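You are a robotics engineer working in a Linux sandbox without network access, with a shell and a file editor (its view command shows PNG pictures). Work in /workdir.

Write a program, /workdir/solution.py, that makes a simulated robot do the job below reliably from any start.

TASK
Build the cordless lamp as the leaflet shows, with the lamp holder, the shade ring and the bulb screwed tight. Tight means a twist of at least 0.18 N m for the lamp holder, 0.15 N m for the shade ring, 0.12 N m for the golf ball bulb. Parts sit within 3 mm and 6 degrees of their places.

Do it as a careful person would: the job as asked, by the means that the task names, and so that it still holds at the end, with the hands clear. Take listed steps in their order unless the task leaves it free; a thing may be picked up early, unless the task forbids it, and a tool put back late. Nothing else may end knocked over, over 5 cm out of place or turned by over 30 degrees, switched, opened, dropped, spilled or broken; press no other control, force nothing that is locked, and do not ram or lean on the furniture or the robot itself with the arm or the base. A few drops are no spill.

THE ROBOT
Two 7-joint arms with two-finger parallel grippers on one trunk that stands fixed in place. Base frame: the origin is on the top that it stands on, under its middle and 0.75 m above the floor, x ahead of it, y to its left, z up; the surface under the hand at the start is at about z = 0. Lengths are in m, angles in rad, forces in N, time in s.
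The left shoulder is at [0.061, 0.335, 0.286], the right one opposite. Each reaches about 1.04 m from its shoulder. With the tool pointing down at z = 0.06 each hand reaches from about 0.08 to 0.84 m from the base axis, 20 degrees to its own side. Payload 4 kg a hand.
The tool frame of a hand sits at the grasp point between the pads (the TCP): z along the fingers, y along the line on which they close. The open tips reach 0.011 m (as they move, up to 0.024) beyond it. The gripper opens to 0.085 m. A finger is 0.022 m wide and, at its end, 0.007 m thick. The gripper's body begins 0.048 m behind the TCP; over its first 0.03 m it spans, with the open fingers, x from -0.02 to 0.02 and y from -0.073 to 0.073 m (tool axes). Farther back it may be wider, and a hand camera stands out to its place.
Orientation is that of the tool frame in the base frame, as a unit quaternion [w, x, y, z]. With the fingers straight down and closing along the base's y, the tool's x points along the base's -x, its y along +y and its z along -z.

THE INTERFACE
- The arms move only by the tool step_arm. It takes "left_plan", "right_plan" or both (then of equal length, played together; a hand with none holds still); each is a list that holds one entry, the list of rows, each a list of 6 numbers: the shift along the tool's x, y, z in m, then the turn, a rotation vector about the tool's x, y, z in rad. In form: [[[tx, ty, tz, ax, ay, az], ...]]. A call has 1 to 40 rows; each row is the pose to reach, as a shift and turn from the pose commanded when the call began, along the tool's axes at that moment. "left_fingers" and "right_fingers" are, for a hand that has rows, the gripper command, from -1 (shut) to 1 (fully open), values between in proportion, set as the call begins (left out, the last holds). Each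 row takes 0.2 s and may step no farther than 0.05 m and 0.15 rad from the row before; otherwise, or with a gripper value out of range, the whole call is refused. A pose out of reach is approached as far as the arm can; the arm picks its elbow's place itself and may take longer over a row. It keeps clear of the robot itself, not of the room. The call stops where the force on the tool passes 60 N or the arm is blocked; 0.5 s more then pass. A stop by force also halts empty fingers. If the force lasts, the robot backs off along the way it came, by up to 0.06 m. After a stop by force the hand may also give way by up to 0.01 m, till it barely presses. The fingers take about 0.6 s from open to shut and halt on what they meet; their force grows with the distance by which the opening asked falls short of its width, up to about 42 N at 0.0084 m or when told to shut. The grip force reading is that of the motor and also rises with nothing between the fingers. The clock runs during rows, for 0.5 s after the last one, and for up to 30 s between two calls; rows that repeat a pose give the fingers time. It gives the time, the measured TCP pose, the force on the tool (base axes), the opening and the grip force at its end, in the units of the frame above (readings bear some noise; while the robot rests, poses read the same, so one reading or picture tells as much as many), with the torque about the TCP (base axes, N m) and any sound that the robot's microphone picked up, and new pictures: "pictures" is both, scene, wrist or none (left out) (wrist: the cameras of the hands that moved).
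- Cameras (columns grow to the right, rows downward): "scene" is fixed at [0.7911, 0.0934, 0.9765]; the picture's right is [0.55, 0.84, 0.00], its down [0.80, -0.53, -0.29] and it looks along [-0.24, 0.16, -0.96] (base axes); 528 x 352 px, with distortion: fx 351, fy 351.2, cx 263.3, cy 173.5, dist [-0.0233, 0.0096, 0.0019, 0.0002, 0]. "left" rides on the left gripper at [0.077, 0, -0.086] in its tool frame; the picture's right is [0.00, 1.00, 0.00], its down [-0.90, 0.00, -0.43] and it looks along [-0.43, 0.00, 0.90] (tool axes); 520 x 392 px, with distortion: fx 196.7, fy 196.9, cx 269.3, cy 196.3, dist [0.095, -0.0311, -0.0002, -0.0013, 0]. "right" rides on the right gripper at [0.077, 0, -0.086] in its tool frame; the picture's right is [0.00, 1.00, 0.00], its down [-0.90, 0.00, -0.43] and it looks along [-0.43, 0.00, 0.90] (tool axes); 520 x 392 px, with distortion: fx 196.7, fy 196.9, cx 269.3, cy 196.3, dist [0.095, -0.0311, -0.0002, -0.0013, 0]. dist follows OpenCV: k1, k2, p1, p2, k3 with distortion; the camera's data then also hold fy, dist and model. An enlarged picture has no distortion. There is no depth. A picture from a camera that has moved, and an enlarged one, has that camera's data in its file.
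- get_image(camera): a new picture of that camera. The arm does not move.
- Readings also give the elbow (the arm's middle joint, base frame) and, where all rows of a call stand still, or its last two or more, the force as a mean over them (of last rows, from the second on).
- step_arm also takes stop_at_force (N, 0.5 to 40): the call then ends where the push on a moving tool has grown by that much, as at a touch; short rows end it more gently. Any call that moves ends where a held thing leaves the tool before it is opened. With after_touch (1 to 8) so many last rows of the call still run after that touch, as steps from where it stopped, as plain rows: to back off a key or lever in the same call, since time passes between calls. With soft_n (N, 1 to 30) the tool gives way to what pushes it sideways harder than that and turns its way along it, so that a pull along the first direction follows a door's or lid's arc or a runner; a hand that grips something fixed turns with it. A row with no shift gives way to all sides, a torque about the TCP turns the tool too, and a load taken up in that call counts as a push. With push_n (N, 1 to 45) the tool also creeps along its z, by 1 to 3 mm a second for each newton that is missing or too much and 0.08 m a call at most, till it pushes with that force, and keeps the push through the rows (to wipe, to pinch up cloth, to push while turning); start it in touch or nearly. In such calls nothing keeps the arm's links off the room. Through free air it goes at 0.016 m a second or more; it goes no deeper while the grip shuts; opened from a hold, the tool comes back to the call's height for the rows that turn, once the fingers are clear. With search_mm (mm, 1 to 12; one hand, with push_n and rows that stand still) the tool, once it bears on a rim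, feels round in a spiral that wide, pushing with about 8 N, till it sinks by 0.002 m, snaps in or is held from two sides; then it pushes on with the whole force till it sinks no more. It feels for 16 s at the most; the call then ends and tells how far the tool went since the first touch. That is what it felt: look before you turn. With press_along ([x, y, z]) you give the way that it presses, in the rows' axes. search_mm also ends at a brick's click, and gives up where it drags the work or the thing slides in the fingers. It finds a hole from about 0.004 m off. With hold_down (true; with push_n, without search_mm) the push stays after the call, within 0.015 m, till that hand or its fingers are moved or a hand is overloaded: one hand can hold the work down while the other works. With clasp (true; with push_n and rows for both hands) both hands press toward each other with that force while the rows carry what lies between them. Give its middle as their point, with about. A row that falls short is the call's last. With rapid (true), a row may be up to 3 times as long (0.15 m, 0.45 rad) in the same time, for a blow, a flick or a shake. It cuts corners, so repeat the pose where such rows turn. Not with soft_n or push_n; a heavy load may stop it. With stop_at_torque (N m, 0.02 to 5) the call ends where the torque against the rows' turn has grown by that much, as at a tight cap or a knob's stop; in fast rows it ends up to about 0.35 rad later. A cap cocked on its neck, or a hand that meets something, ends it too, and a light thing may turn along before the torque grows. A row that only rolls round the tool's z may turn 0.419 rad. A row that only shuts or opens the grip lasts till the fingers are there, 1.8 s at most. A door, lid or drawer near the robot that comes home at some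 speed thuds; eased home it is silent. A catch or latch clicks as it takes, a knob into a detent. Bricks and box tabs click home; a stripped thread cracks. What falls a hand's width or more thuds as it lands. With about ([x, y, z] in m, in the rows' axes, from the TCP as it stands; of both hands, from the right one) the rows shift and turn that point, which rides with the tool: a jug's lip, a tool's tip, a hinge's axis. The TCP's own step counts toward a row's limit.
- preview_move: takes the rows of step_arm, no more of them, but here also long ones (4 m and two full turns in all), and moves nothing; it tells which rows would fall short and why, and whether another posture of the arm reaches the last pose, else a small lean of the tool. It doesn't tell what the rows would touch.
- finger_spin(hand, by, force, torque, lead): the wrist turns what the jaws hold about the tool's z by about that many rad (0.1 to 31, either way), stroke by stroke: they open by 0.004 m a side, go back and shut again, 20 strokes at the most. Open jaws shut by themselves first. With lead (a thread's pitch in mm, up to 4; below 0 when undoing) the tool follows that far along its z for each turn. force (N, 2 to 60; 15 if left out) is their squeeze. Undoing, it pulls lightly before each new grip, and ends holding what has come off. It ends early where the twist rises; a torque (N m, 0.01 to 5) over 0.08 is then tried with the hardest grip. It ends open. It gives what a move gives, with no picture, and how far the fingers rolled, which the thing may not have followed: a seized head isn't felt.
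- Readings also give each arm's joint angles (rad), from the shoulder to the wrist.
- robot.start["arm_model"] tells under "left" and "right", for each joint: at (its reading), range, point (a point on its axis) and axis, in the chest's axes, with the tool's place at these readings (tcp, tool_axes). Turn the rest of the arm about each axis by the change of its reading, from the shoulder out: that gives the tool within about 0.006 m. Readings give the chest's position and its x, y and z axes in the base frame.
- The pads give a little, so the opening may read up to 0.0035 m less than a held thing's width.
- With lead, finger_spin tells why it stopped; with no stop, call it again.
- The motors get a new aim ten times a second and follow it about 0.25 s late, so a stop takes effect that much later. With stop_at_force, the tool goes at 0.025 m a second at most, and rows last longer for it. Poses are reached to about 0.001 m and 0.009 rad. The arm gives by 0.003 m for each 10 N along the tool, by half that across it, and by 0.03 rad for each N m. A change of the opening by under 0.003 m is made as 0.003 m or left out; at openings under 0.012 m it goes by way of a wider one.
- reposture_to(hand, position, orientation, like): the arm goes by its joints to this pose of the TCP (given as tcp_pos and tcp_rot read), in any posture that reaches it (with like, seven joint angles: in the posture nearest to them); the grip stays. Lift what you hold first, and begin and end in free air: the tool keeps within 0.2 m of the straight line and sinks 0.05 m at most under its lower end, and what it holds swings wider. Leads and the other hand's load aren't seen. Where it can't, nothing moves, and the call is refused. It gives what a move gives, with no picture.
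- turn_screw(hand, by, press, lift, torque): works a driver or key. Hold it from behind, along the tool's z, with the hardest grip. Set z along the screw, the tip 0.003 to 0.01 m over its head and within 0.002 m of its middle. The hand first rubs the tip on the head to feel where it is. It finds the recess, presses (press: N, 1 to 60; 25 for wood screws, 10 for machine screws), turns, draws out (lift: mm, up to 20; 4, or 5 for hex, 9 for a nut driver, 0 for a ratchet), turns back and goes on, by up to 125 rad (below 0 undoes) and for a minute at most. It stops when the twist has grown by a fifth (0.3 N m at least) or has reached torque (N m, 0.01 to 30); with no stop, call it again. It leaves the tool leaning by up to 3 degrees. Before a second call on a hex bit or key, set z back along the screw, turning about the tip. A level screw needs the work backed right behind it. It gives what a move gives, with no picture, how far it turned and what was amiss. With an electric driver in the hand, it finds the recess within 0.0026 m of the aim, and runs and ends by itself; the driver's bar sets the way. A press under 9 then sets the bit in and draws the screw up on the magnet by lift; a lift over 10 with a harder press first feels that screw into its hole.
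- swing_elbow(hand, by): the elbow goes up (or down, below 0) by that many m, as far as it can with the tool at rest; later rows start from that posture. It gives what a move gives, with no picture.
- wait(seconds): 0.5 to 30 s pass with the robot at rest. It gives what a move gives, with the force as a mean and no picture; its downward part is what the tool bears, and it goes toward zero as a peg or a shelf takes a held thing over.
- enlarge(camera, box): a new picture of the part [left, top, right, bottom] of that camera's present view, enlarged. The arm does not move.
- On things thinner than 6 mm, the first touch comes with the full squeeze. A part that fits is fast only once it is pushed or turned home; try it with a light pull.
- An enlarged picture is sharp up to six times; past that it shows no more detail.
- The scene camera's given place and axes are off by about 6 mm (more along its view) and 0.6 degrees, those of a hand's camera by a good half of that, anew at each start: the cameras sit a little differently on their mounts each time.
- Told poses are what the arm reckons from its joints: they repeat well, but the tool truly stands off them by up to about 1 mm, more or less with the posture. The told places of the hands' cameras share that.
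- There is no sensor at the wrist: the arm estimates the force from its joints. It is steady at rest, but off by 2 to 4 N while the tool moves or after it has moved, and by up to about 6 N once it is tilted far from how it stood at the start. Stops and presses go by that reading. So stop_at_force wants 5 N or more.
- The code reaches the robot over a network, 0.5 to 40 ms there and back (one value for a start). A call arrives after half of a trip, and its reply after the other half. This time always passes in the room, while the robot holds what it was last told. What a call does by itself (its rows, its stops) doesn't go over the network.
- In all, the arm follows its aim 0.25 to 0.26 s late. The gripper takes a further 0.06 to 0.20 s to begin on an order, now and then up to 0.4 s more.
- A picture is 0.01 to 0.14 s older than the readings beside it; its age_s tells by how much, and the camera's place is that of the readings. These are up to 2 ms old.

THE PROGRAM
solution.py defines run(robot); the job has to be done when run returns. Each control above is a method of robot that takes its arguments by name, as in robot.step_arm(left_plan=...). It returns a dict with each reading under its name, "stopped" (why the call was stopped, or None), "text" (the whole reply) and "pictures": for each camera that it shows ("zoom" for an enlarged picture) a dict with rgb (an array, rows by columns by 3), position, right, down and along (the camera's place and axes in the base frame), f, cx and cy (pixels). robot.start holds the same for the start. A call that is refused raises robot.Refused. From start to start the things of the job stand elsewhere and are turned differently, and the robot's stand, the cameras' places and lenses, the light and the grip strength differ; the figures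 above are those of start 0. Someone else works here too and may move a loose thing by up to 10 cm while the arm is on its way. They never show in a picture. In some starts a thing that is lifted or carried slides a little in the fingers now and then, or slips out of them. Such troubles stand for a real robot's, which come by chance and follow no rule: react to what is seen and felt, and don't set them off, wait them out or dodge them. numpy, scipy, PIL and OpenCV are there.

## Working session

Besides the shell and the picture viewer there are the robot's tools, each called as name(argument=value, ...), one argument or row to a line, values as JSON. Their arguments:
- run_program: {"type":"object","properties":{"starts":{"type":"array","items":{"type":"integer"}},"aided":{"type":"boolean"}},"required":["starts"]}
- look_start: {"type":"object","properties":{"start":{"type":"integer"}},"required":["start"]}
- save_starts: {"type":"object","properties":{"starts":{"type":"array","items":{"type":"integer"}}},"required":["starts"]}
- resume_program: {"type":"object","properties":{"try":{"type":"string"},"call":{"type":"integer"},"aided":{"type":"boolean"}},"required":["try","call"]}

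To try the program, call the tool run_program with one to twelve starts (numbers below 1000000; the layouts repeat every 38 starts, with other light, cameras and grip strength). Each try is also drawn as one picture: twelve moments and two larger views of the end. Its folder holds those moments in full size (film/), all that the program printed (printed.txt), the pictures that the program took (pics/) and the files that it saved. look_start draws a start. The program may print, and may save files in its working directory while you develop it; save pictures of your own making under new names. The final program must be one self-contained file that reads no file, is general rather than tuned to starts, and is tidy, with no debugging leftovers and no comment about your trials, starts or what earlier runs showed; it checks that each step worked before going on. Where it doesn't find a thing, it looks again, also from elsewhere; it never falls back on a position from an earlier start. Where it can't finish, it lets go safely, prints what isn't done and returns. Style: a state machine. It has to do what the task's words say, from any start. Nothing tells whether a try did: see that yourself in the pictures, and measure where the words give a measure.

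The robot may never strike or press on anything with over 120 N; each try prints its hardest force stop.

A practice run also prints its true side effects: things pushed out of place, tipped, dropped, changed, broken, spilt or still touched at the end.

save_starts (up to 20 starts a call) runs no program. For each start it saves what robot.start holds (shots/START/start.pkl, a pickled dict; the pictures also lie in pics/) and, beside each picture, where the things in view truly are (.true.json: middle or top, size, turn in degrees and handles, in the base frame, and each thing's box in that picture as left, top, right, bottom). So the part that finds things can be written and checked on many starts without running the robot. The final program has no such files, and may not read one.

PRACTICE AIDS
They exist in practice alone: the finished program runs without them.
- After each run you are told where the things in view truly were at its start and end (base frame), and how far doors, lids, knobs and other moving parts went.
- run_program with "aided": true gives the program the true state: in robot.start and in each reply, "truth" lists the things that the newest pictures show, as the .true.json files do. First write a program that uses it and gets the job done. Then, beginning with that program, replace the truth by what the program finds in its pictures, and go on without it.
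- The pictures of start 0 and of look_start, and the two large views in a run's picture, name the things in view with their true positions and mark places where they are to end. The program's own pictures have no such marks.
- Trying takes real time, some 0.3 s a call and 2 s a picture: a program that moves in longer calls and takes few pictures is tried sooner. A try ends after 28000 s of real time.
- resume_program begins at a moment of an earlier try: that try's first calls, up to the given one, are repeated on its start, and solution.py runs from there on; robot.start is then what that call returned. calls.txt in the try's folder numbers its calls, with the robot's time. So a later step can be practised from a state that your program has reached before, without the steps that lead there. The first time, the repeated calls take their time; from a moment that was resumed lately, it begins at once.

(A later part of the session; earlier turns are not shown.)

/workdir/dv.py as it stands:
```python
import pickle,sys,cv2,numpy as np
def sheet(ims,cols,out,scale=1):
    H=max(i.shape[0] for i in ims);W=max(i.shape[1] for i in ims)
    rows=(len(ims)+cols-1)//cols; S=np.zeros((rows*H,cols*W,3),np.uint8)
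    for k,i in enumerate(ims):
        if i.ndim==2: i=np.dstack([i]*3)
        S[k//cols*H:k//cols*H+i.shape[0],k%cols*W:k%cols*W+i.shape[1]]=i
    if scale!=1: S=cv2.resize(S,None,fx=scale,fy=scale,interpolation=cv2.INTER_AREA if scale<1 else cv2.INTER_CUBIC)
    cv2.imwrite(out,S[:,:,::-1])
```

```bash
cd /workdir && cat src/p4.py
```

```text
# ----------------------------------------------------------------- the job

@dataclass(frozen=True)
class Step:
    """One picture of the leaflet. The heights are those of the part's lower end."""
    kind: Kind
    seat: float          # where it belongs
    meets: float = 0.228  # where it first meets the lamp
    thread: float = 0.0  # how far it is screwed down
    pitch: float = 0.0
    twist: float = 0.0   # N m at which it counts as tight
    tilt: float = math.radians(50)  # of the hand; leaning, it passes the rod

    @property
    def lands(self):
        return self.seat + self.thread


STEPS = (
    Step(COLLAR, 0.020), Step(LARGE_BALL, 0.038), Step(SPACER, 0.090), Step(MEDIUM_BALL, 0.102),
    Step(SPACER, 0.145), Step(SMALL_BALL, 0.157), Step(SLEEVE, 0.191),
    Step(HOLDER, 0.215, 0.228, 0.006, 0.0015, 0.18, 0.0),
    Step(SHADE, 0.217, 0.240, tilt=0.0),
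    Step(RING, 0.2527, 0.273, 0.0065, 0.002, 0.15, 0.0),
    Step(BULB, 0.257, 0.273, 0.007, 0.0028, 0.12, 0.0))
STROKE = 4.6  # rad that the wrist can turn a part with one grip


class State(Enum):
    PARK = auto()
    FIND_LAMP = auto()
    CALIBRATE = auto()
    SURVEY = auto()
    FIND = auto()
    GRASP = auto()
    SET_DOWN = auto()
    ALIGN = auto()
    LOWER = auto()
    SCREW = auto()
    CHECK = auto()
    RECOVER = auto()
    FINISH = auto()
    GIVE_UP = auto()
    END = auto()


class Job:
    """The state machine. Each state is the method of its name, and returns the next state."""
    MOST_VISITS = 9  # to one state during one step

    def __init__(self, robot):
        self.robot = robot
        self.arms = [Arm(robot, side) for side in ("left", "right")]
        self.terrain = Terrain()
        self.axis = None      # the foot of the lamp's axis
        self.dot = None       # the touch dot, from the axis
        self.done = 0         # steps that are finished
        self.loose = []       # things on the table
        self.target = None    # the part to take next
        self.held = None      # the part in the hand, in the tool frame
        self.toppled = False  # whether parts may have fallen over
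        self.searching = False
        self.visits = Counter()

    def run(self):
        state = State.PARK
        while state is not State.END:
            self.visits[self.done, state] += 1
            if self.visits[self.done, state] > self.MOST_VISITS:
                state = State.GIVE_UP
            try:
                state = getattr(self, state.name.lower())()
            except self.robot.Refused as refusal:
                print("Refused:", refusal)
                state = State.END if state in (State.GIVE_UP, State.FINISH) else State.RECOVER

    # What is known

    @property
    def step(self):
        return STEPS[self.done]

    def on_lamp(self, kind, height):
        return Thing(kind, spun(0.0).shifted(level(self.axis, height)))

    def lamp(self):
        """The lamp as far as it is built."""
        if self.axis is None:
            return []
        dot = [] if self.dot is None else [posed(TOUCH_DOT, level(self.axis + self.dot, 0.023))]
        return [self.on_lamp(BASE, 0.0), self.on_lamp(ROD, BASE.height), *dot,
                *(self.on_lamp(step.kind, step.seat) for step in STEPS[:self.done])]

    def planner(self, *more, arm=None):
        feet = [(*each.chain.shoulder[:2], -1.0, 0.07, 0.36) for each in self.arms]
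        tubes = [tube for thing in [*self.lamp(), *self.loose, *more] for tube in columns(thing)]
        return Planner((arm or self.arm).chain, self.terrain, feet + tubes)

    def likeliest(self, things):
        return max((thing for thing in things if thing.kind is self.step.kind and thing.score > 0.55),
                   key=lambda thing: thing.score, default=None)

    def carried(self):
        """The held part in the base frame."""
        return Thing(self.held.kind, self.arm.pose @ self.held.pose)

    def holding(self):
        return self.held is not None and self.feels(self.held.kind)

    def feels(self, kind):
        """Whether the fingers have halted at the width of such a part."""
        if kind is SHADE:
            return 0.0003 < self.arm.width < 0.006
        return -0.0042 < self.arm.width - kind.width < 0.003

    def placement(self, planner, grip):
        step = self.step
        return planner.placement(self.on_lamp(step.kind, step.lands), grip, step.meets + 0.015 - step.lands)

    def plan_grasp(self, thing, planner):
        """A grasp with which the part can be fitted; its merit is -inf if there is none."""
        return planner.grasp(thing, self.step.tilt, lambda grip: self.placement(planner, grip).merit)

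    # Moving

    def travel(self, goal, arm=None, beside=()):
        """Goes to a pose through free air. True if it got there."""
        arm = arm or self.arm
        if goal is None:
            return False
        shape = hand_shape(round(max(arm.width, 0.0), 3))
        if self.held is not None:
            shape = np.vstack([shape, load_shape(self.held)])
        for _ in range(2):
            way = self.planner(*beside, arm=arm).route(arm.pose, arm.q, goal, shape)
            if way is None:
                return False
            arm.aim = arm.pose
            if not arm.follow(way, settle=1) and arm.stopped:
                return False
            arm.straighten()
            if np.linalg.norm(arm.pose.p - goal.p) < 0.005:
                return True
        return False

    def feel_to(self, goal, stride):
        """Goes to a pose, so far each row, unless it touches something. True if it got there."""
        return self.arm.follow([goal], stride, stop_at_force=7)

    def close_on(self, kind):
        self.arm.grip(max(kind.width - (0.006 if kind is BULB else 0.01), 0.0), 4)
        return self.feels(kind)

    def let_go(self, kind):
        """Opens the fingers a little and draws the hand straight up."""
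        self.arm.grip(kind.width + (0.02 if kind is SHADE else 0.008), 3)
        self.held = None
        self.arm.follow([self.arm.aim.shifted(UP * 0.04)], 0.012)

    def rest(self, arm):
        """Takes an arm out to its own side."""
        heading = math.copysign(1.0, arm.chain.shoulder[1])
        place = level(arm.chain.shoulder, 0.4) + 0.36 * turn(UP * heading)[:, 0]
        return self.travel(Pose(place, tool_axes(heading)), arm)

    # Looking

    def view_from_above(self, spot):
        slants = (0.0, 0.15, -0.15, 0.3, -0.3, 0.45, -0.45, 0.6)
        goal = self.planner().viewpoint(self.arm.mount, level(spot, 0.0), 0.48, slants)
        return self.travel(goal) and self.arm.grip(FULL_OPEN, 1)

    def scan(self, spot, half):
        """Looks at the table round a spot, and notes what stands there now."""
        if not self.view_from_above(spot):
            return
        view = self.arm.look(level(spot, 0.01), half)
        outside = [thing for thing in self.loose if not view.holds(view.project(thing.cloud()), -3).all()]
        known = self.lamp() + outside
        parts = recognise(view, list(dict.fromkeys(step.kind for step in STEPS[self.done:])), known, self.toppled)
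        self.terrain.paint(view, known + parts, sharp=True)
        self.terrain.paint(self.arm.look(), known + parts, sharp=False)
        others = clutter(view, known + parts)
        half_hidden = [thing for thing in self.loose if thing.score and any(overlap(thing, other) for other in others)]
        self.loose = apart([self.grounded(part, view) for part in parts] + outside + half_hidden + others)

    def grounded(self, thing, view):
        """Moves a thing along the line of sight till it rests on the table or the tray."""
        ray = thing.middle - view.frame.p
        drop = self.terrain.height(thing.middle) - thing.cloud()[:, 2].min()
        return Thing(thing.kind, thing.pose.shifted(ray * drop / ray[2]), thing.score)

    def measure(self, thing, reach, rise=0.0002, lean=0.002):
        """A close look at a thing that should be within reach of its expected place."""
        view = self.arm.look(thing.middle, max(thing.kind.radius, thing.kind.height / 2) + reach + 0.008)
        return best_fit([thing], view, reach, rise, lean), view

    def lamp_top(self):
        """The part of the lamp that the next part is fitted over."""
        for step in STEPS[:self.done]:
            if step.kind is HOLDER:
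                return self.on_lamp(HOLDER_TOP, step.seat + HOLDER.height - HOLDER_TOP.height)
        return self.on_lamp(ROD_TIP, BASE.height + ROD.height - ROD_TIP.height)

    def sight(self, heading, tilt):
        """Measures where the lamp's axis is, looking past the held part."""
        mark, axes = self.lamp_top(), tool_axes(heading, tilt)
        ray = tool_axes(heading, 0.6 * tilt)[:, 2]
        shape = np.vstack([hand_shape(self.held.kind.width), load_shape(self.held)])
        lowest = ((shape[:, :3] - self.arm.mount.p) @ axes[2] - shape[:, 3]).min()
        height = max(thing.cloud()[:, 2].max() for thing in self.lamp()) + 0.02 - lowest
        camera = mark.middle + ray * (height - mark.middle[2]) / ray[2]
        if not self.travel(Pose(camera - axes @ self.arm.mount.p, axes)):
            return False
        for reach in (0.012, 0.05):
            seen, _ = self.measure(mark, reach)
            if seen.score > 0.5:
                self.axis = level(seen.middle, 0.0)
                return reach < 0.02 or self.sight(heading, tilt)
        return False

    def inspect(self):
        """Measures how the part sits in the fingers. False if it isn't there."""
        if not self.holding():
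            return False
        kind = self.held.kind
        view = self.arm.look(self.carried().middle, max(kind.radius, kind.height / 2) + 0.012)
        pads = Pose(UP * (tip_reach(kind.width) - 0.009), np.eye(3))
        guesses = [Thing(kind, self.arm.pose @ pads @ Pose(np.zeros(3), turn([0.0, angle, 0.0]))
                         @ pads.inverse @ self.held.pose) for angle in (0.0, -0.15, 0.15, -0.35, 0.35)]
        seen = best_fit(guesses, view, 0.008, 0.0012, 0.03, 0.06)
        if seen.score > 0.35:
            self.held = Thing(kind, self.arm.pose.inverse @ seen.pose, seen.score)
        return True

    # The states

    def park(self):
        if not all(self.rest(arm) for arm in self.arms):
            return State.PARK
        return State.FIND_LAMP

    def find_lamp(self):
        """The lamp stands between the trays; the nearer arm does the work."""
        picture = self.robot.get_image(camera="scene")["pictures"]["scene"]
        scene = View(picture, camera_frame(picture))
        green = np.argwhere(widen(scene.green, -3))[:, ::-1]
        middle = scene.on_level(green if len(green) else scene.size / 2, 0.0).mean(0)
        for shift in [np.zeros(3)] + [0.3 * way for way in around(6, math.pi / 2)]:
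            arm = min(self.arms, key=lambda arm: span(arm.chain.shoulder, middle + shift))
            if arm is not self.arm and not self.rest(self.arm):
                continue
            self.arm = arm
            if self.view_from_above(middle + shift):
                view = arm.look()
                for base in recognise(view, [BASE]):
                    base, _ = self.measure(self.grounded(base, view), 0.02)
                    if base.score > 0.6:
                        self.axis = level(base.middle, 0.0)
                        return State.CALIBRATE
        return State.FIND_LAMP

    def calibrate(self):
        """Finds how the hand's camera sits by looking at the lamp from several sides."""
        arm, sightings, dots = self.arm, [], []
        base, tip = self.on_lamp(BASE, 0.0), self.lamp_top()
        outward = bearing(self.axis - arm.chain.shoulder)
        arm.mount_error = spun(0.0)
        for aside, tilt in ((1.9, 0.0), (1.3, 0.87), (0.0, 0.0), (-1.3, 0.87), (-1.9, 0.0)):
            axes = tool_axes(outward + aside, tilt)
            if not self.travel(Pose(tip.middle + UP * 0.08 - axes[:, 2] * 0.011, axes)):
                continue
            seen, view = self.measure(tip, 0.015)
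            if seen.score > 0.5:
                sightings.append((view.frame, seen.at(ROD_TIP.height)))
            if tilt == 0:
                seen, view = self.measure(base, 0.015)
                if seen.score > 0.6:
                    sightings.append((view.frame, seen.at(BASE.height)))
                    dot, darkness = darkest_dot(view, seen)
                    dots.append((darkness, level(dot - seen.middle, 0.0)))
        if len(sightings) < 5:
            return State.FIND_LAMP
        arm.mount_error, self.axis, miss = mount_error(sightings)
        if miss > 0.002:
            return State.CALIBRATE
        self.dot = min(dots, key=lambda dot: dot[0])[1] if dots else None
        self.scan(self.axis, 0.19)
        return State.SURVEY

    def survey(self):
        """Looks over the table, piece by piece."""
        while (spot := self.terrain.next_pending(self.searching)) is not None:
            self.scan(spot, 0.19)
            if self.searching and self.likeliest(self.loose):
                break
        return State.FIND

    def find(self):
        """Looks afresh for the next part, where it was last seen."""
        known = self.likeliest(self.loose)
        if known is None:
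            self.terrain.pending[:] = True
            self.searching = self.toppled = True
            return State.SURVEY
        self.scan(known.middle, 0.15)
        self.target = self.likeliest(thing for thing in self.loose if span(thing.middle, known.middle) < 0.05)
        return State.GRASP if self.target else State.FIND

    def grasp(self):
        arm, target, kind = self.arm, self.target, self.target.kind
        planner = self.planner()
        plan, onward = self.plan_grasp(target, planner), State.ALIGN
        if plan.merit == -np.inf:
            plan, onward = planner.grasp(target, 0.0, lambda grip: 0.0), State.SET_DOWN
        if plan.merit == -np.inf or not self.travel(plan.pose.shifted(UP * planner.HOVER)):
            return State.FIND
        arm.grip(plan.opening, 2)
        upright = target.axis[2] > 0.98 and kind not in BALLS
        seen, _ = self.measure(posed(kind, target.middle) if upright else target, 0.01, 0.0004,
                               0.003 if upright else 0.1)
        if seen.score < 0.45 or span(seen.middle, target.middle) > 0.007:
            target.score /= 2
            return State.FIND
        correction = swing(target.axis, seen.axis)
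        pose = Pose(seen.middle + correction @ (plan.pose.p - target.middle), correction @ plan.pose.R)
        arm.aim = arm.pose
        if not (arm.follow([pose.shifted(UP * planner.HOVER)]) and self.feel_to(pose.shifted(UP * 0.01), 0.005)
                and self.feel_to(pose, 0.0025)):
            arm.follow([pose.shifted(UP * planner.HOVER)], 0.012)
            return State.FIND
        if kind.two_way and seen.axis @ arm.pose.R[:, 2] > 0:
            seen = posed(kind, seen.middle, -seen.axis)
        if not self.close_on(kind):
            self.let_go(kind)
            return State.FIND
        self.held = Thing(kind, arm.pose.inverse @ seen.pose)
        self.loose = [thing for thing in self.loose if thing is not target]
        arm.follow([arm.aim.shifted(UP * 0.035)], 0.007, settle=1)
        return onward if self.inspect() else State.RECOVER

    def put_down(self, suits):
        """Puts the held part on a free spot of the table where it suits."""
        kind, grip, planner = self.held.kind, self.held.pose.inverse, self.planner()
        axes = [UP] * (kind is not BULB) + around(8, math.pi / 2) * (kind is not SHADE)
        for axis, spot in sorted(product(axes, planner.free_spots(kind, self.arm.pose.p)[:10]),
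                                 key=lambda choice: choice[0][2] < 0.5):
            thing = resting(kind, spot, axis)
            plan = planner.placement(thing, grip, planner.HOVER)
            if plan.merit > -np.inf and suits(thing) and self.travel(plan.pose.shifted(UP * 0.02)):
                self.feel_to(plan.pose.shifted(UP * -0.004), 0.0015)
                self.let_go(kind)
                thing.score = 1.0
                self.loose.append(thing)
                return True
            if not self.holding():
                break
        return False

    def set_down(self):
        """Moves a part that can't be fitted from this grip to where it can be taken anew."""
        if self.put_down(lambda thing: self.plan_grasp(thing, self.planner(thing)).merit > -np.inf):
            return State.FIND
        return State.GIVE_UP if self.holding() else State.RECOVER

    def align(self):
        """Brings the part over the lamp, with its axis on the lamp's."""
        arm, step = self.arm, self.step
        plan = self.placement(self.planner(), self.held.pose.inverse)
        if plan.merit == -np.inf:
            return State.SET_DOWN
        tilt = math.asin(plan.pose.R[2, 0])
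        if not (self.sight(bearing(plan.pose.R[:, 0]), max(tilt, 0.0))
                and self.travel(self.coaxial(plan.pose, step.meets + 0.015))):
            return State.ALIGN if self.holding() else State.RECOVER
        for _ in range(3):
            if not self.inspect():
                return State.RECOVER
            goal = self.coaxial(arm.pose, step.meets + 0.008)
            settled = span(goal.p, arm.pose.p) < 0.002 and angle_between(self.carried().axis, UP) < 0.04
            arm.aim = arm.pose
            arm.follow([goal], 0.005, settle=1)
            if settled:
                break
        return State.LOWER

    def coaxial(self, pose, height):
        """The tool pose next to this one that holds the part upright at a height on the lamp's axis."""
        axes = swing(pose.R @ self.held.axis, UP) @ pose.R
        return Pose(level(self.axis, height) - axes @ self.held.pose.p, axes)

    def lower(self):
        """Threads the part on and takes it down till it rests."""
        arm, step = self.arm, self.step
        start = arm.aim

        def at(height, aside=0.0):
            return start.shifted(aside + UP * (height - step.meets - 0.008))

        def height():
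            return self.carried().pose.p[2]

        entered = max(step.meets - 0.008, step.lands + 0.002)
        for aside in [np.zeros(3)] + [0.0015 * way for way in around(6, math.pi / 2)]:
            arm.follow([at(step.meets + 0.004, aside)], 0.004)
            if self.feel_to(at(entered, aside), 0.0015) or not self.holding():
                break
            arm.follow([at(step.meets + 0.004, aside)], 0.004)
        else:
            return State.ALIGN
        for _ in range(4):
            if not self.holding() or height() < step.lands + 0.006:
                break
            self.feel_to(at(step.lands + 0.004, aside / 2), 0.005)
        if not self.holding():
            return State.RECOVER
        self.feel_to(at(step.lands - 0.003, aside / 2), 0.001)
        if height() > step.lands + 0.004:
            arm.follow([at(step.meets + 0.015)], 0.01)
            return State.ALIGN
        self.let_go(step.kind)
        return State.SCREW if step.thread else State.CHECK

    def screw(self):
        """Turns the part home, stroke by stroke, and tightens it."""
        arm, step, kind = self.arm, self.step, self.step.kind
        part = self.on_lamp(kind, step.lands)
        first = bearing(self.axis - arm.chain.shoulder) + STROKE / 2
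        grip = spun(first) @ grips(kind, 0.0)[0][1][0]
        if not self.travel((part.pose @ grip).shifted(UP * 0.05), beside=[part]):
            return State.SCREW
        arm.grip(kind.width + 0.01, 2)
        seen, _ = self.measure(part, 0.006)
        if seen.score < 0.4:
            return State.CHECK
        self.axis = level(seen.middle, 0.0)
        full = 2 * math.pi * step.thread / step.pitch
        turned, seated = 0.0, False
        arm.aim = arm.pose
        pose = self.on_lamp(kind, step.lands).pose @ grip
        arm.follow([pose.shifted(UP * 0.05)])
        self.feel_to(pose, 0.004)
        while not seated and turned < full + 4 * math.pi and self.close_on(kind):
            stroke = 0.0
            while not seated and stroke < STROKE - 0.7:
                far = turned + stroke < full - 2.5
                angle = min(STROKE - 0.6 - stroke, full - 2.0 - turned - stroke if far else 2.0)
                goal = arm.aim @ spun(angle)
                seated = not arm.roll(angle, 0.4 if far else 0.07, step.pitch * (turned + stroke < full),
                                      stop_at_torque=0.2)
                short = (bearing((arm.aim.inverse @ goal).R[:, 0]) + 1.0) % (2 * math.pi) - 1.0
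                stroke += angle - short
            turned += stroke
            if seated:
                seated = self.tighten()
            if not seated:
                arm.grip(kind.width + 0.008, 2)
                arm.roll(-stroke, 0.4)
        self.let_go(kind)
        return State.CHECK if seated else State.SCREW

    def tighten(self):
        """Turns on under a light push till the twist, as it falls away on opening, is ample."""
        arm, kind = self.arm, self.step.kind
        for _ in range(3):
            arm.follow([arm.aim.shifted(UP * -0.001)])
            arm.roll(0.12, 0.04)
            arm.grip(None, 2)
            loaded = arm.moment[2]
            arm.aim = arm.pose
            arm.grip(kind.width + 0.008, 4)
            if loaded - arm.moment[2] > 1.4 * self.step.twist:
                return True
            self.close_on(kind)
        return False

    def check(self):
        """Looks whether the part is at its place on the lamp."""
        step = self.step
        part = self.on_lamp(step.kind, step.seat)
        for slants in ((0.5, 0.35), (-0.3, 0.2)):
            distance = max(0.2, 0.4 - step.seat)
            if self.travel(self.planner(part).viewpoint(self.arm.mount, part.middle, distance, slants), beside=[part]):
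                seen, _ = self.measure(part, 0.006)
                if seen.score > 0.35 and span(seen.middle, self.axis) < 0.005:
                    self.done += 1
                    return State.FIND if self.done < len(STEPS) else State.FINISH
        self.toppled = True
        return State.FIND

    def recover(self):
        """After a part has left the fingers: it is either on the lamp or somewhere on the table."""
        if self.axis is None:
            return State.PARK
        if self.holding():
            return State.ALIGN
        lost_at = self.carried().middle if self.held else self.arm.pose.p
        self.let_go(self.step.kind)
        self.toppled = True
        if span(lost_at, self.axis) < 0.02:
            return State.SCREW if self.step.thread else State.CHECK
        self.scan(lost_at, 0.19)
        return State.FIND

    def finish(self):
        self.rest(self.arm)
        print("The lamp is built.")
        return State.END

    def give_up(self):
        print("Not done:", ", ".join(step.kind.name for step in STEPS[self.done:]))
        if self.holding():
            self.put_down(lambda thing: True)
        self.rest(self.arm)
        return State.END


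def run(robot):
    Job(robot).run()
```

```bash
cd /workdir && cat dev.py vd.py ed.py && grep -n "align foot" -A 60 runs/019_start21/log.txt | cut -c1-200 | head -100
```

```text
# ======== development harness (never part of the final program)
import pickle, time, traceback, copy
np.set_printoptions(precision=3, suppress=True, linewidth=220)
LOGF = None
TRUTH = {}
T0 = time.time()
NOW = [0.0, 0, 0]
NAMES = {'foot collar':'foot collar','large ball':'large crystal ball','medium ball':'medium crystal ball','small ball':'small crystal ball','spacer':'spacer','neck sleeve':'neck sleeve','lamp holder':'lamp holder','shade ring':'shade ring','bulb':'golf ball bulb','shade':'drum shade','lamp base':'lamp base','rod tip':'lamp base',"holder's top":'lamp holder'}
def log(*a):
    print(f'[{NOW[0]:6.1f} r{time.time()-T0:5.0f} c{NOW[1]}]', *a, file=LOGF, flush=True)
def mm(v): return np.round(np.asarray(v)*1000,1)
class Spy:
    def __init__(s, robot): s.r = robot; s.start = robot.start; s.Refused = robot.Refused
    def __getattr__(s, name):
        f = getattr(s.r, name)
        def call(**k):
            r = f(**k); NOW[1] += 1
            if 'time_s' in r: NOW[0] = r['time_s']
            if r.get('pictures'): NOW[2] += 1; TRUTH['now'] = r.get('truth') or []
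            if name not in ('get_image', 'enlarge'):
                side = k.get('hand') or ('left' if 'left_plan' in k else 'right')
                rows = k.get(side + '_plan', [[]])[0]
                odd = [l for l in r['text'].split('\n') if any(w in l for w in ('reach', 'sound', 'thud', 'click', 'crack', 'short'))]
                log('    ', name[:5], len(rows), {a[-7:]: round(b, 3) for a, b in k.items() if isinstance(b, (int, float))}, 'p', mm(r[side+'_tcp_pos']), 'F', np.round(r[side+'_contact_force'],1), 'Mz', r[side+'_moment'][2], 'w', round(r[side+'_grip_width']*1000,1), r[side+'_grasp_force'], 'q', np.round(r[side+'_joint angles'],1), r['stopped'] or '', *odd)
            return r
        return call
def versus(t):
    c = [x for x in TRUTH.get('now', []) if x['name'] == NAMES.get(t.kind.name)]
    if not c: return 'at %s' % mm(t.middle)
    x = min(c, key=lambda x: np.linalg.norm(t.middle - x['centre']))
    return 'at %s err %s tilt %.1f/%s' % (mm(t.middle), mm(t.middle - x['centre']), math.degrees(angle_between(t.axis, UP)), x.get('tilt'))
def shot(view, things, tag):
    im = view.rgb.copy()
    for t in things:
        if t.kind.name == 'peg':
            cv2.circle(im, tuple(view.project(t.middle).round().astype(int).tolist()), int(t.kind.radius / view.pixel_size(t.middle)), (0, 255, 255), 1); continue
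        P, n, w = edges_of(t, view)
        for u, ww in zip(view.project(P), w): cv2.circle(im, tuple(int(round(v)) for v in u), 0, (255, 0, 0) if ww > .6 else (0, 0, 255), -1)
        u = view.project(t.middle); cv2.putText(im, f'{t.kind.name[:9]} {t.score:.2f}', (int(np.clip(u[0]-30, 0, 400)), int(np.clip(u[1]-t.kind.radius/view.pixel_size(t.middle)-4, 26, 380))), 0, 0.45, (255, 255, 0), 1)
    cv2.putText(im, f'{NOW[1]} {tag}', (3, 12), 0, 0.45, (0, 255, 255), 1)
    cv2.imwrite(f'o{NOW[1]:04d}_{tag}.jpg', im[..., ::-1], [cv2.IMWRITE_JPEG_QUALITY, 88])
REC = []
def wrapf(name, after):
    f = globals()[name]
    def g(*a, **k):
        r = f(*a, **k); after(r, *a, **k); return r
    globals()[name] = g
def wrapm(cls, name, before=None, after=None):
    f = getattr(cls, name)
    def g(self, *a, **k):
        if before: before(self, *a, **k)
        r = f(self, *a, **k)
        if after: after(self, r, *a, **k)
        return r
    setattr(cls, name, g)
def plain(t): return (t.kind.name, t.pose.p, t.pose.R, t.score, t.kind.radius)
def keepview(view, tag, **more):
    REC.append(dict(call=NOW[1], tag=tag, frame=(view.frame.p, view.frame.R), truth=TRUTH.get('now'), f=view.focal, c=view.centre, png=cv2.imencode('.png', view.rgb)[1], **more))
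DEPTH = [0]
_rec = recognise
def recognise(view, kinds, known=(), toppled=False):
    DEPTH[0] += 1; r = _rec(view, kinds, known, toppled); DEPTH[0] -= 1
    for t in r: log('  saw', t.kind.name, round(t.score, 2), versus(t))
    shot(view, r + (clutter(view, list(known) + r) if len(kinds) != 1 or kinds[0] is not BASE else []), 'scan'); keepview(view, 'scan', known=[plain(t) for t in known], found=[plain(t) for t in r], kinds=[k.name for k in kinds]); return r
def _bf(r, guesses, view, *a, **k):
    if not DEPTH[0]:
        log('  fit', r.kind.name, round(r.score, 2), 'moved', mm(r.middle - guesses[0].middle), versus(r)); shot(view, [r], 'fit'); keepview(view, 'fit', guess=plain(guesses[0]), found=[plain(r)], args=a)
wrapf('best_fit', _bf)
wrapf('mount_error', lambda r, s: log('  mount', len(s), mm(r[0].p), mm(rotvec(r[0].R)), 'axis', mm(r[1]), 'miss', mm(r[2])))
def describe(g): return 'merit %.2f head %.0f tilt %.0f open %.0f p %s' % (g.merit, math.degrees(bearing(g.pose.R[:, 0])), math.degrees(math.asin(np.clip(g.pose.R[2, 0], -1, 1))), g.opening * 1000, mm(g.pose.p))
wrapm(Planner, 'grasp', after=lambda s, r, *a: log('  grasp', describe(r)))
wrapm(Job, 'travel', after=lambda s, r, goal, *a, **k: r or log('  TRAVEL FAILED', goal and mm(goal.p)))
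wrapm(Job, 'inspect', after=lambda s, r: log('  held', r, s.held and (mm(s.held.pose.p), s.held.axis)))
def snapshot(job):
    d = {k: v for k, v in job.__dict__.items() if k in ('axis', 'dot', 'done', 'toppled')}
    d.update(side=job.arm.side, err=(job.arm.mount_error.p, job.arm.mount_error.R), mount=(job.arm.mount.p, job.arm.mount.R), loose=[plain(t) for t in job.loose], target=job.target and plain(job.target), held=job.held and plain(job.held), q=job.arm.q, pose=(job.arm.pose.p, job.arm.pose.R),
             labels=cv2.imencode('.png', job.terrain.labels)[1], scanned=cv2.imencode('.png', job.terrain.scanned.astype(np.uint8))[1])
    return d
SNAP = []
def entering(name):
    def f(job):
        log('STATE', name, STEPS[min(job.done, len(STEPS) - 1)].kind.name, job.done); SNAP.append(dict(snapshot(job), state=name, call=NOW[1]))
        if job.done >= STOP_AFTER and name not in ('finish', 'give_up'): raise StopIteration
    return f
for _s in State:
    if _s is not State.END: wrapm(Job, _s.name.lower(), before=entering(_s.name.lower()))
def run(robot):
    global LOGF
    LOGF = open('log.txt', 'w')
    job = Job(Spy(robot))
    try: job.run()
    except StopIteration: pass
    except Exception: log(traceback.format_exc()); print(traceback.format_exc()[-600:])
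    pickle.dump(dict(rec=REC, snap=SNAP, start={k: v for k, v in robot.start.items() if k != 'pictures'}), open('dev.pkl', 'wb'))
    print('done', job.done, 'sim', NOW[0], 'real', round(time.time() - T0), 'again', {f'{d}:{s.name}': n for (d, s), n in job.visits.items() if n > 1 or s.name in ('RECOVER', 'SET_DOWN')})
exec(''.join(open(f'src/p{i}.py').read() for i in range(5)))
from dv import *
import json,glob,time
np.set_printoptions(precision=2,suppress=True,linewidth=200)
KINDS={'foot collar':COLLAR,'large crystal ball':LARGE_BALL,'medium crystal ball':MEDIUM_BALL,'small crystal ball':SMALL_BALL,'spacer':SPACER,'neck sleeve':SLEEVE,'lamp holder':HOLDER,'shade ring':RING,'golf ball bulb':BULB,'drum shade':SHADE,'lamp base':BASE}
def told(pic): return Pose(np.array(pic['position']),np.column_stack([pic['right'],pic['down'],pic['along']]))
def mk(pic): return View(pic,told(pic))
def draw(view,things,k=1,im=None):
    im=cv2.resize(view.rgb,None,fx=k,fy=k,interpolation=cv2.INTER_CUBIC) if im is None else im
    for t in things:
        P,n,w=edges_of(t,view)
        for u,ww in zip(view.project(P),w):
            cv2.circle(im,tuple(int(round(v)) for v in (u+.5)*k-.5),1 if k>1 else 0,(255,0,0) if ww>.6 else (0,0,255),-1)
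        u=view.project(t.middle)*k
        cv2.putText(im,f'{t.kind.name[:9]} {t.score:.2f}',(int(np.clip(u[0]-30,0,im.shape[1]-110)),int(np.clip(u[1]-t.kind.radius/view.pixel_size(t.middle)*k-4,12,im.shape[0]))),0,0.45,(255,255,0),1)
    return im
import pickle,sys
BYNAME={k.name:k for k in [*KINDS.values(),ROD_TIP,HOLDER_TOP,ROD,TOUCH_DOT]}
def thing(p):
    if p is None: return None
    k=BYNAME.get(p[0]) or tube('peg',p[4]*2000,24); return Thing(k,Pose(p[1],p[2]),p[3])
def load(run): return pickle.load(open(f'runs/{run}/dev.pkl','rb'))
def restore(D,i):
    class R: pass
    r=R(); r.start=dict(D['start']); r.start['pictures']=pickle.load(open('shots/0/start.pkl','rb'))['pictures']
    j=Job(r); s=D['snap'][i]
    j.axis,j.dot,j.done=s['axis'],s['dot'],s['done']; j.arm=j.arms[s['side']=='right']; a=j.arm
    a.mount_error=Pose(*s['err']); a.mount=Pose(*s['mount']); a.q=s['q']; a.pose=a.aim=Pose(*s['pose'])
    j.loose=[thing(p) for p in s['loose']]; j.held=thing(s['held'])
    if s['target']: j.target=next((t for t in j.loose if np.allclose(t.pose.p,s['target'][1])),thing(s['target']))
    j.terrain.labels=cv2.imdecode(s['labels'],0); j.terrain.scanned=cv2.imdecode(s['scanned'],0)>0; j.terrain.rebuild()
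    return j
def review(r):
    rgb=cv2.imdecode(r['png'],1); return View(dict(rgb=rgb,f=r['f'][0],fy=r['f'][1],cx=r['c'][0],cy=r['c'][1]),Pose(*r['frame']))
def mapim(j,extra=()):
    t=j.terrain
    im=np.array([[0,0,0],[200,150,90],[60,160,80],[120,120,200]],np.uint8)[t.labels]; im[~t.scanned]//=2; im[t.layers[0][1]<0]=(90,0,0); im[t.layers[2][1]<0]=(255,255,0)
    im=cv2.resize(im,None,fx=2,fy=2,interpolation=0)
    for x,y,a,b,top in j.planner().tubes:
        c=(np.array([x,y])-t.CORNER)/t.CELL*2; cv2.circle(im,(int(c[1]),int(c[0])),int(b/t.CELL*2),(255,255,255),1)
    ys,xs=np.nonzero(t.table); return np.ascontiguousarray(im[max(ys.min()*2-60,0):ys.max()*2+60,max(xs.min()*2-60,0):xs.max()*2+60][::-1,::-1])
def ov(run,out='v/a.png',lo=0,hi=9999,tag='',cols=4,scale=1.0):
    fs=[f for f in sorted(glob.glob(f'runs/{run}/o*{tag}.jpg')) if lo<=int(f.split('/o')[-1][:4])<=hi]
    sheet([cv2.imread(f)[...,::-1] for f in fs],cols,out,scale)
def sub(path,*pairs):
    s=open(f'/workdir/src/{path}.py').read()
    for a,b in zip(pairs[::2],pairs[1::2]):
        assert s.count(a)==1,(s.count(a),a)
        s=s.replace(a,b)
    open(f'/workdir/src/{path}.py','w').write(s)
def between(path,a,b,new):
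    s=open(f'/workdir/src/{path}.py').read()
    i=s.index(a); j=s.index(b,i+1) if b else len(s)
    open(f'/workdir/src/{path}.py','w').write(s[:i]+new+s[j:])
76:[ 182.2 r  202 c59] STATE align foot collar 0
77-[ 187.8 r  209 c60]      step_ 22 {} p [ 539.8 -251.8  287.4] F [ 0.9  0.6 -0.9] Mz 0.08 w 39.6 21.1 q [ 0.3  0.4  0.3  1.4 -0.1  1.4 -1.9] 
78-[ 187.8 r  209 c61]   fit rod tip 0.45 moved [-0.   1.3 -0. ] at [ 514.1 -322.1  223. ] err [  0.1   1.9 109. ] tilt 0.0/0
79-[ 187.8 r  210 c62]   fit rod tip 0.77 moved [0.2 1.3 0. ] at [ 514.4 -322.1  223. ] err [  0.4   1.9 109. ] tilt 0.0/0
80-[ 189.7 r  212 c63]      step_ 6 {} p [ 538.6 -249.8  285.9] F [ 1.9 -0.5 -0.6] Mz 0.05 w 39.6 20.6 q [ 0.3  0.4  0.3  1.4 -0.1  1.3 -2. ] 
81-[ 189.7 r  212 c64]   fit rod tip 0.44 moved [-0.3 -0.2 -0. ] at [ 514.2 -322.3  223. ] err [  0.2   1.7 109. ] tilt 0.0/0
82-[ 189.7 r  213 c65]   fit rod tip 0.78 moved [ 0.  -0.1  0. ] at [ 514.5 -322.2  223. ] err [  0.5   1.8 109. ] tilt 0.0/0
83-[ 191.6 r  214 c66]      step_ 6 {} p [ 539.6 -249.8  286.6] F [ 1.   0.1 -1.1] Mz -0.06 w 39.6 20.4 q [ 0.3  0.4  0.3  1.4 -0.1  1.3 -2. ] 
84-[ 191.6 r  215 c67]   fit rod tip 0.47 moved [-0.2  0.  -0. ] at [ 514.3 -322.2  223. ] err [  0.3   1.8 109. ] tilt 0.0/0
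85-[ 191.6 r  215 c68]   fit rod tip 0.77 moved [ 0.   0.1 -0. ] at [ 514.5 -322.1  223. ] err [  0.5   1.9 109. ] tilt 0.0/0
86-[ 193.5 r  217 c69]      step_ 6 {} p [ 538.6 -248.9  286. ] F [ 0.7 -0.4 -0.5] Mz -0.15 w 39.6 20.7 q [ 0.3  0.4  0.3  1.4 -0.1  1.3 -2. ] 
87-[ 193.5 r  218 c70]   fit rod tip 0.45 moved [-0.2 -0.2 -0. ] at [ 514.3 -322.3  223. ] err [  0.3   1.7 109. ] tilt 0.0/0
88-[ 193.5 r  218 c71]   fit rod tip 0.76 moved [ 0.1 -0.1 -0. ] at [ 514.6 -322.2  223. ] err [  0.6   1.8 109. ] tilt 0.0/0
89-[ 195.4 r  220 c72]      step_ 6 {} p [ 538.7 -250.3  287. ] F [ 0.5  0.  -0.9] Mz -0.12 w 39.6 21.3 q [ 0.3  0.4  0.3  1.4 -0.1  1.4 -2. ] 
90-[ 195.4 r  221 c73]   fit rod tip 0.46 moved [-0.2  0.1 -0. ] at [ 514.4 -322.1  223. ] err [  0.4   1.9 109. ] tilt 0.0/0
91-[ 195.4 r  221 c74]   fit rod tip 0.79 moved [0.1 0.1 0. ] at [ 514.7 -322.1  223. ] err [  0.7   1.9 109. ] tilt 0.0/0
92-[ 197.3 r  223 c75]      step_ 6 {} p [ 539.7 -250.   286.8] F [-0.4 -0.6 -1. ] Mz -0.06 w 39.6 20.6 q [ 0.3  0.4  0.3  1.4 -0.1  1.4 -2. ] 
93-[ 197.3 r  223 c76]   fit rod tip 0.47 moved [-0.6 -0.1 -0. ] at [ 514.  -322.2  223. ] err [  0.    1.8 109. ] tilt 0.0/0
94-[ 197.3 r  224 c77]   fit rod tip 0.78 moved [-0.4 -0.   0. ] at [ 514.2 -322.1  223. ] err [  0.2   1.9 109. ] tilt 0.0/0
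95-[ 199.2 r  226 c78]      step_ 6 {} p [ 538.7 -249.2  286.1] F [-0.8 -0.5 -0.5] Mz -0.14 w 39.6 20.7 q [ 0.3  0.4  0.3  1.4 -0.1  1.3 -2. ] 
96-[ 199.2 r  226 c79]   fit rod tip 0.45 moved [-0.  -0.2 -0. ] at [ 514.2 -322.3  223. ] err [  0.2   1.7 109. ] tilt 0.0/0
97-[ 199.2 r  227 c80]   fit rod tip 0.76 moved [ 0.1 -0.   0. ] at [ 514.4 -322.2  223. ] err [  0.4   1.8 109. ] tilt 0.0/0
98-[ 201.1 r  229 c81]      step_ 6 {} p [ 538.8 -250.1  285.8] F [-0.9  0.5 -0.4] Mz -0.12 w 39.6 20.9 q [ 0.3  0.4  0.3  1.4 -0.1  1.3 -2. ] 
99-[ 201.1 r  229 c82]   fit rod tip 0.44 moved [-0.1 -0.2 -0. ] at [ 514.3 -322.3  223. ] err [  0.3   1.7 109. ] tilt 0.0/0
100-[ 201.1 r  230 c83]   fit rod tip 0.78 moved [ 0.1 -0.2  0. ] at [ 514.5 -322.3  223. ] err [  0.5   1.7 109. ] tilt 0.0/0
101-[ 203.0 r  232 c84]      step_ 6 {} p [ 539.3 -249.5  286.7] F [-0.3 -0.5 -1.4] Mz -0.11 w 39.6 20.5 q [ 0.3  0.4  0.3  1.4 -0.1  1.4 -2. ] 
102-[ 203.0 r  232 c85]   fit rod tip 0.47 moved [-0.2  0.1 -0. ] at [ 514.4 -322.2  223. ] err [  0.4   1.8 109. ] tilt 0.0/0
103-[ 203.0 r  233 c86]   fit rod tip 0.77 moved [-0.   0.3 -0. ] at [ 514.5 -322.1  223. ] err [  0.5   1.9 109. ] tilt 0.0/0
104-[ 205.0 r  235 c87]      step_ 6 {} p [ 538.3 -249.6  286.7] F [-0.2 -0.4 -1.3] Mz 0.0 w 39.6 20.4 q [ 0.3  0.4  0.3  1.4 -0.1  1.3 -2. ] 
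105-[ 205.0 r  235 c88]   fit rod tip 0.47 moved [-0.3  0.1 -0. ] at [ 514.2 -322.   223. ] err [  0.2   2.  109. ] tilt 0.0/0
106-[ 205.0 r  236 c89]   fit rod tip 0.77 moved [-0.1  0.2  0. ] at [ 514.4 -321.9  223. ] err [  0.4   2.1 109. ] tilt 0.0/0
107-[ 206.9 r  238 c90]      step_ 6 {} p [ 539.2 -249.5  286.2] F [-0.8 -1.1 -1.1] Mz 0.01 w 39.6 20.7 q [ 0.3  0.4  0.3  1.4 -0.1  1.3 -2. ] 
108-[ 206.9 r  238 c91]   fit rod tip 0.45 moved [ 0.  -0.3 -0. ] at [ 514.5 -322.2  223. ] err [  0.5   1.8 109. ] tilt 0.0/0
109-[ 206.9 r  239 c92]   fit rod tip 0.77 moved [ 0.3 -0.2  0. ] at [ 514.7 -322.2  223. ] err [  0.7   1.8 109. ] tilt 0.0/0
110-[ 208.9 r  241 c93]      step_ 6 {} p [ 538.5 -249.8  286.7] F [ 0.1 -0.3 -1.5] Mz -0.01 w 39.6 21.1 q [ 0.3  0.4  0.3  1.4 -0.1  1.3 -2. ] 
111-[ 208.9 r  241 c94]   fit rod tip 0.47 moved [-0.5  0.1 -0. ] at [ 514.2 -322.   223. ] err [  0.2   2.  109. ] tilt 0.0/0
112-[ 208.9 r  242 c95]   fit rod tip 0.77 moved [-0.4  0.2 -0. ] at [ 514.3 -321.9  223. ] err [  0.3   2.1 109. ] tilt 0.0/0
113-[ 210.8 r  244 c96]      step_ 6 {} p [ 539.5 -249.7  286.1] F [-0.9  0.8 -2. ] Mz -0.05 w 39.6 21.6 q [ 0.3  0.4  0.3  1.4 -0.1  1.4 -2. ] 
114-[ 210.8 r  244 c97]   fit rod tip 0.43 moved [ 0.2 -0.3 -0. ] at [ 514.5 -322.3  223. ] err [  0.5   1.7 109. ] tilt 0.0/0
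115-[ 210.8 r  245 c98]   fit rod tip 0.8 moved [ 0.5 -0.4  0. ] at [ 514.7 -322.3  223. ] err [  0.7   1.7 109. ] tilt 0.0/0
116-[ 212.7 r  246 c99]      step_ 6 {} p [ 538.6 -250.   286.8] F [-0.1  0.9 -1.4] Mz -0.02 w 39.6 21.4 q [ 0.3  0.4  0.3  1.4 -0.1  1.4 -2. ] 
117-[ 212.7 r  247 c100]   fit rod tip 0.47 moved [-0.5  0.1 -0. ] at [ 514.3 -322.2  223. ] err [  0.3   1.8 109. ] tilt 0.0/0
118-[ 212.7 r  247 c101]   fit rod tip 0.78 moved [-0.3  0.2  0. ] at [ 514.5 -322.1  223. ] err [  0.5   1.9 109. ] tilt 0.0/0
119-[ 214.7 r  249 c102]      step_ 6 {} p [ 539.4 -249.6  285.2] F [-0.2  0.8 -1. ] Mz 0.02 w 39.6 20.5 q [ 0.3  0.4  0.3  1.4 -0.1  1.3 -2. ] 
120-[ 214.7 r  250 c103]   fit rod tip 0.46 moved [-0.3 -0.1 -0. ] at [ 514.2 -322.2  223. ] err [  0.2   1.8 109. ] tilt 0.0/0
121-[ 214.7 r  250 c104]   fit rod tip 0.78 moved [-0. -0.  0.] at [ 514.5 -322.1  223. ] err [  0.5   1.9 109. ] tilt 0.0/0
122-[ 216.6 r  252 c105]      step_ 6 {} p [ 538.7 -249.9  286.1] F [ 0.6  1.3 -0.9] Mz -0.03 w 39.6 21.1 q [ 0.3  0.4  0.3  1.4 -0.1  1.3 -2. ] 
123-[ 216.6 r  252 c106]   fit rod tip 0.43 moved [-0.1 -0.1 -0. ] at [ 514.3 -322.2  223. ] err [  0.3   1.8 109. ] tilt 0.0/0
124-[ 216.6 r  253 c107]   fit rod tip 0.8 moved [ 0.1 -0.   0. ] at [ 514.6 -322.1  223. ] err [  0.6   1.9 109. ] tilt 0.0/0
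125-[ 218.5 r  254 c108]      step_ 6 {} p [ 539.8 -249.9  287. ] F [ 0.   0.7 -1.4] Mz 0.0 w 39.6 20.7 q [ 0.3  0.4  0.3  1.4 -0.1  1.4 -2. ] 
126-[ 218.5 r  255 c109]   fit rod tip 0.45 moved [-0.4  0.1 -0. ] at [ 514.2 -322.   223. ] err [  0.2   2.  109. ] tilt 0.0/0
127-[ 218.5 r  255 c110]   fit rod tip 0.76 moved [-0.2  0.2  0. ] at [ 514.4 -321.9  223. ] err [  0.4   2.1 109. ] tilt 0.0/0
128-[ 220.4 r  257 c111]      step_ 6 {} p [ 538.5 -249.   286.7] F [ 0.  -0.7 -0.8] Mz -0.03 w 39.6 20.9 q [ 0.3  0.4  0.3  1.4 -0.1  1.4 -2. ] 
129-[ 220.4 r  258 c112]   fit rod tip 0.44 moved [-0.2 -0.1 -0. ] at [ 514.2 -322.   223. ] err [  0.2   2.  109. ] tilt 0.0/0
130-[ 220.4 r  258 c113]   fit rod tip 0.77 moved [ 0.1 -0.1  0. ] at [ 514.5 -322.1  223. ] err [  0.5   1.9 109. ] tilt 0.0/0
131-[ 222.3 r  260 c114]      step_ 6 {} p [ 539.2 -250.   286.2] F [ 0.5 -0.7  0. ] Mz -0.06 w 39.6 20.5 q [ 0.3  0.4  0.3  1.4 -0.1  1.4 -2. ] 
132-[ 222.3 r  260 c115]   fit rod tip 0.43 moved [-0.  -0.1 -0. ] at [ 514.5 -322.2  223. ] err [  0.5   1.8 109. ] tilt 0.0/0
133-[ 222.3 r  261 c116]   fit rod tip 0.78 moved [ 0.2 -0.1  0. ] at [ 514.7 -322.1  223. ] err [  0.7   1.9 109. ] tilt 0.0/0
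134-[ 224.2 r  263 c117]      step_ 6 {} p [ 539.2 -250.1  286.1] F [ 0.8  0.  -0.9] Mz -0.03 w 39.6 21.6 q [ 0.3  0.4  0.3  1.4 -0.1  1.3 -2. ] 
135-[ 224.2 r  263 c118]   fit rod tip 0.45 moved [-0.3 -0.1 -0. ] at [ 514.4 -322.2  223. ] err [  0.4   1.8 109. ] tilt 0.0/0
136-[ 224.2 r  263 c119]   fit rod tip 0.8 moved [-0.1 -0.   0. ] at [ 514.6 -322.2  223. ] err [  0.6   1.8 109. ] tilt 0.0/0
```

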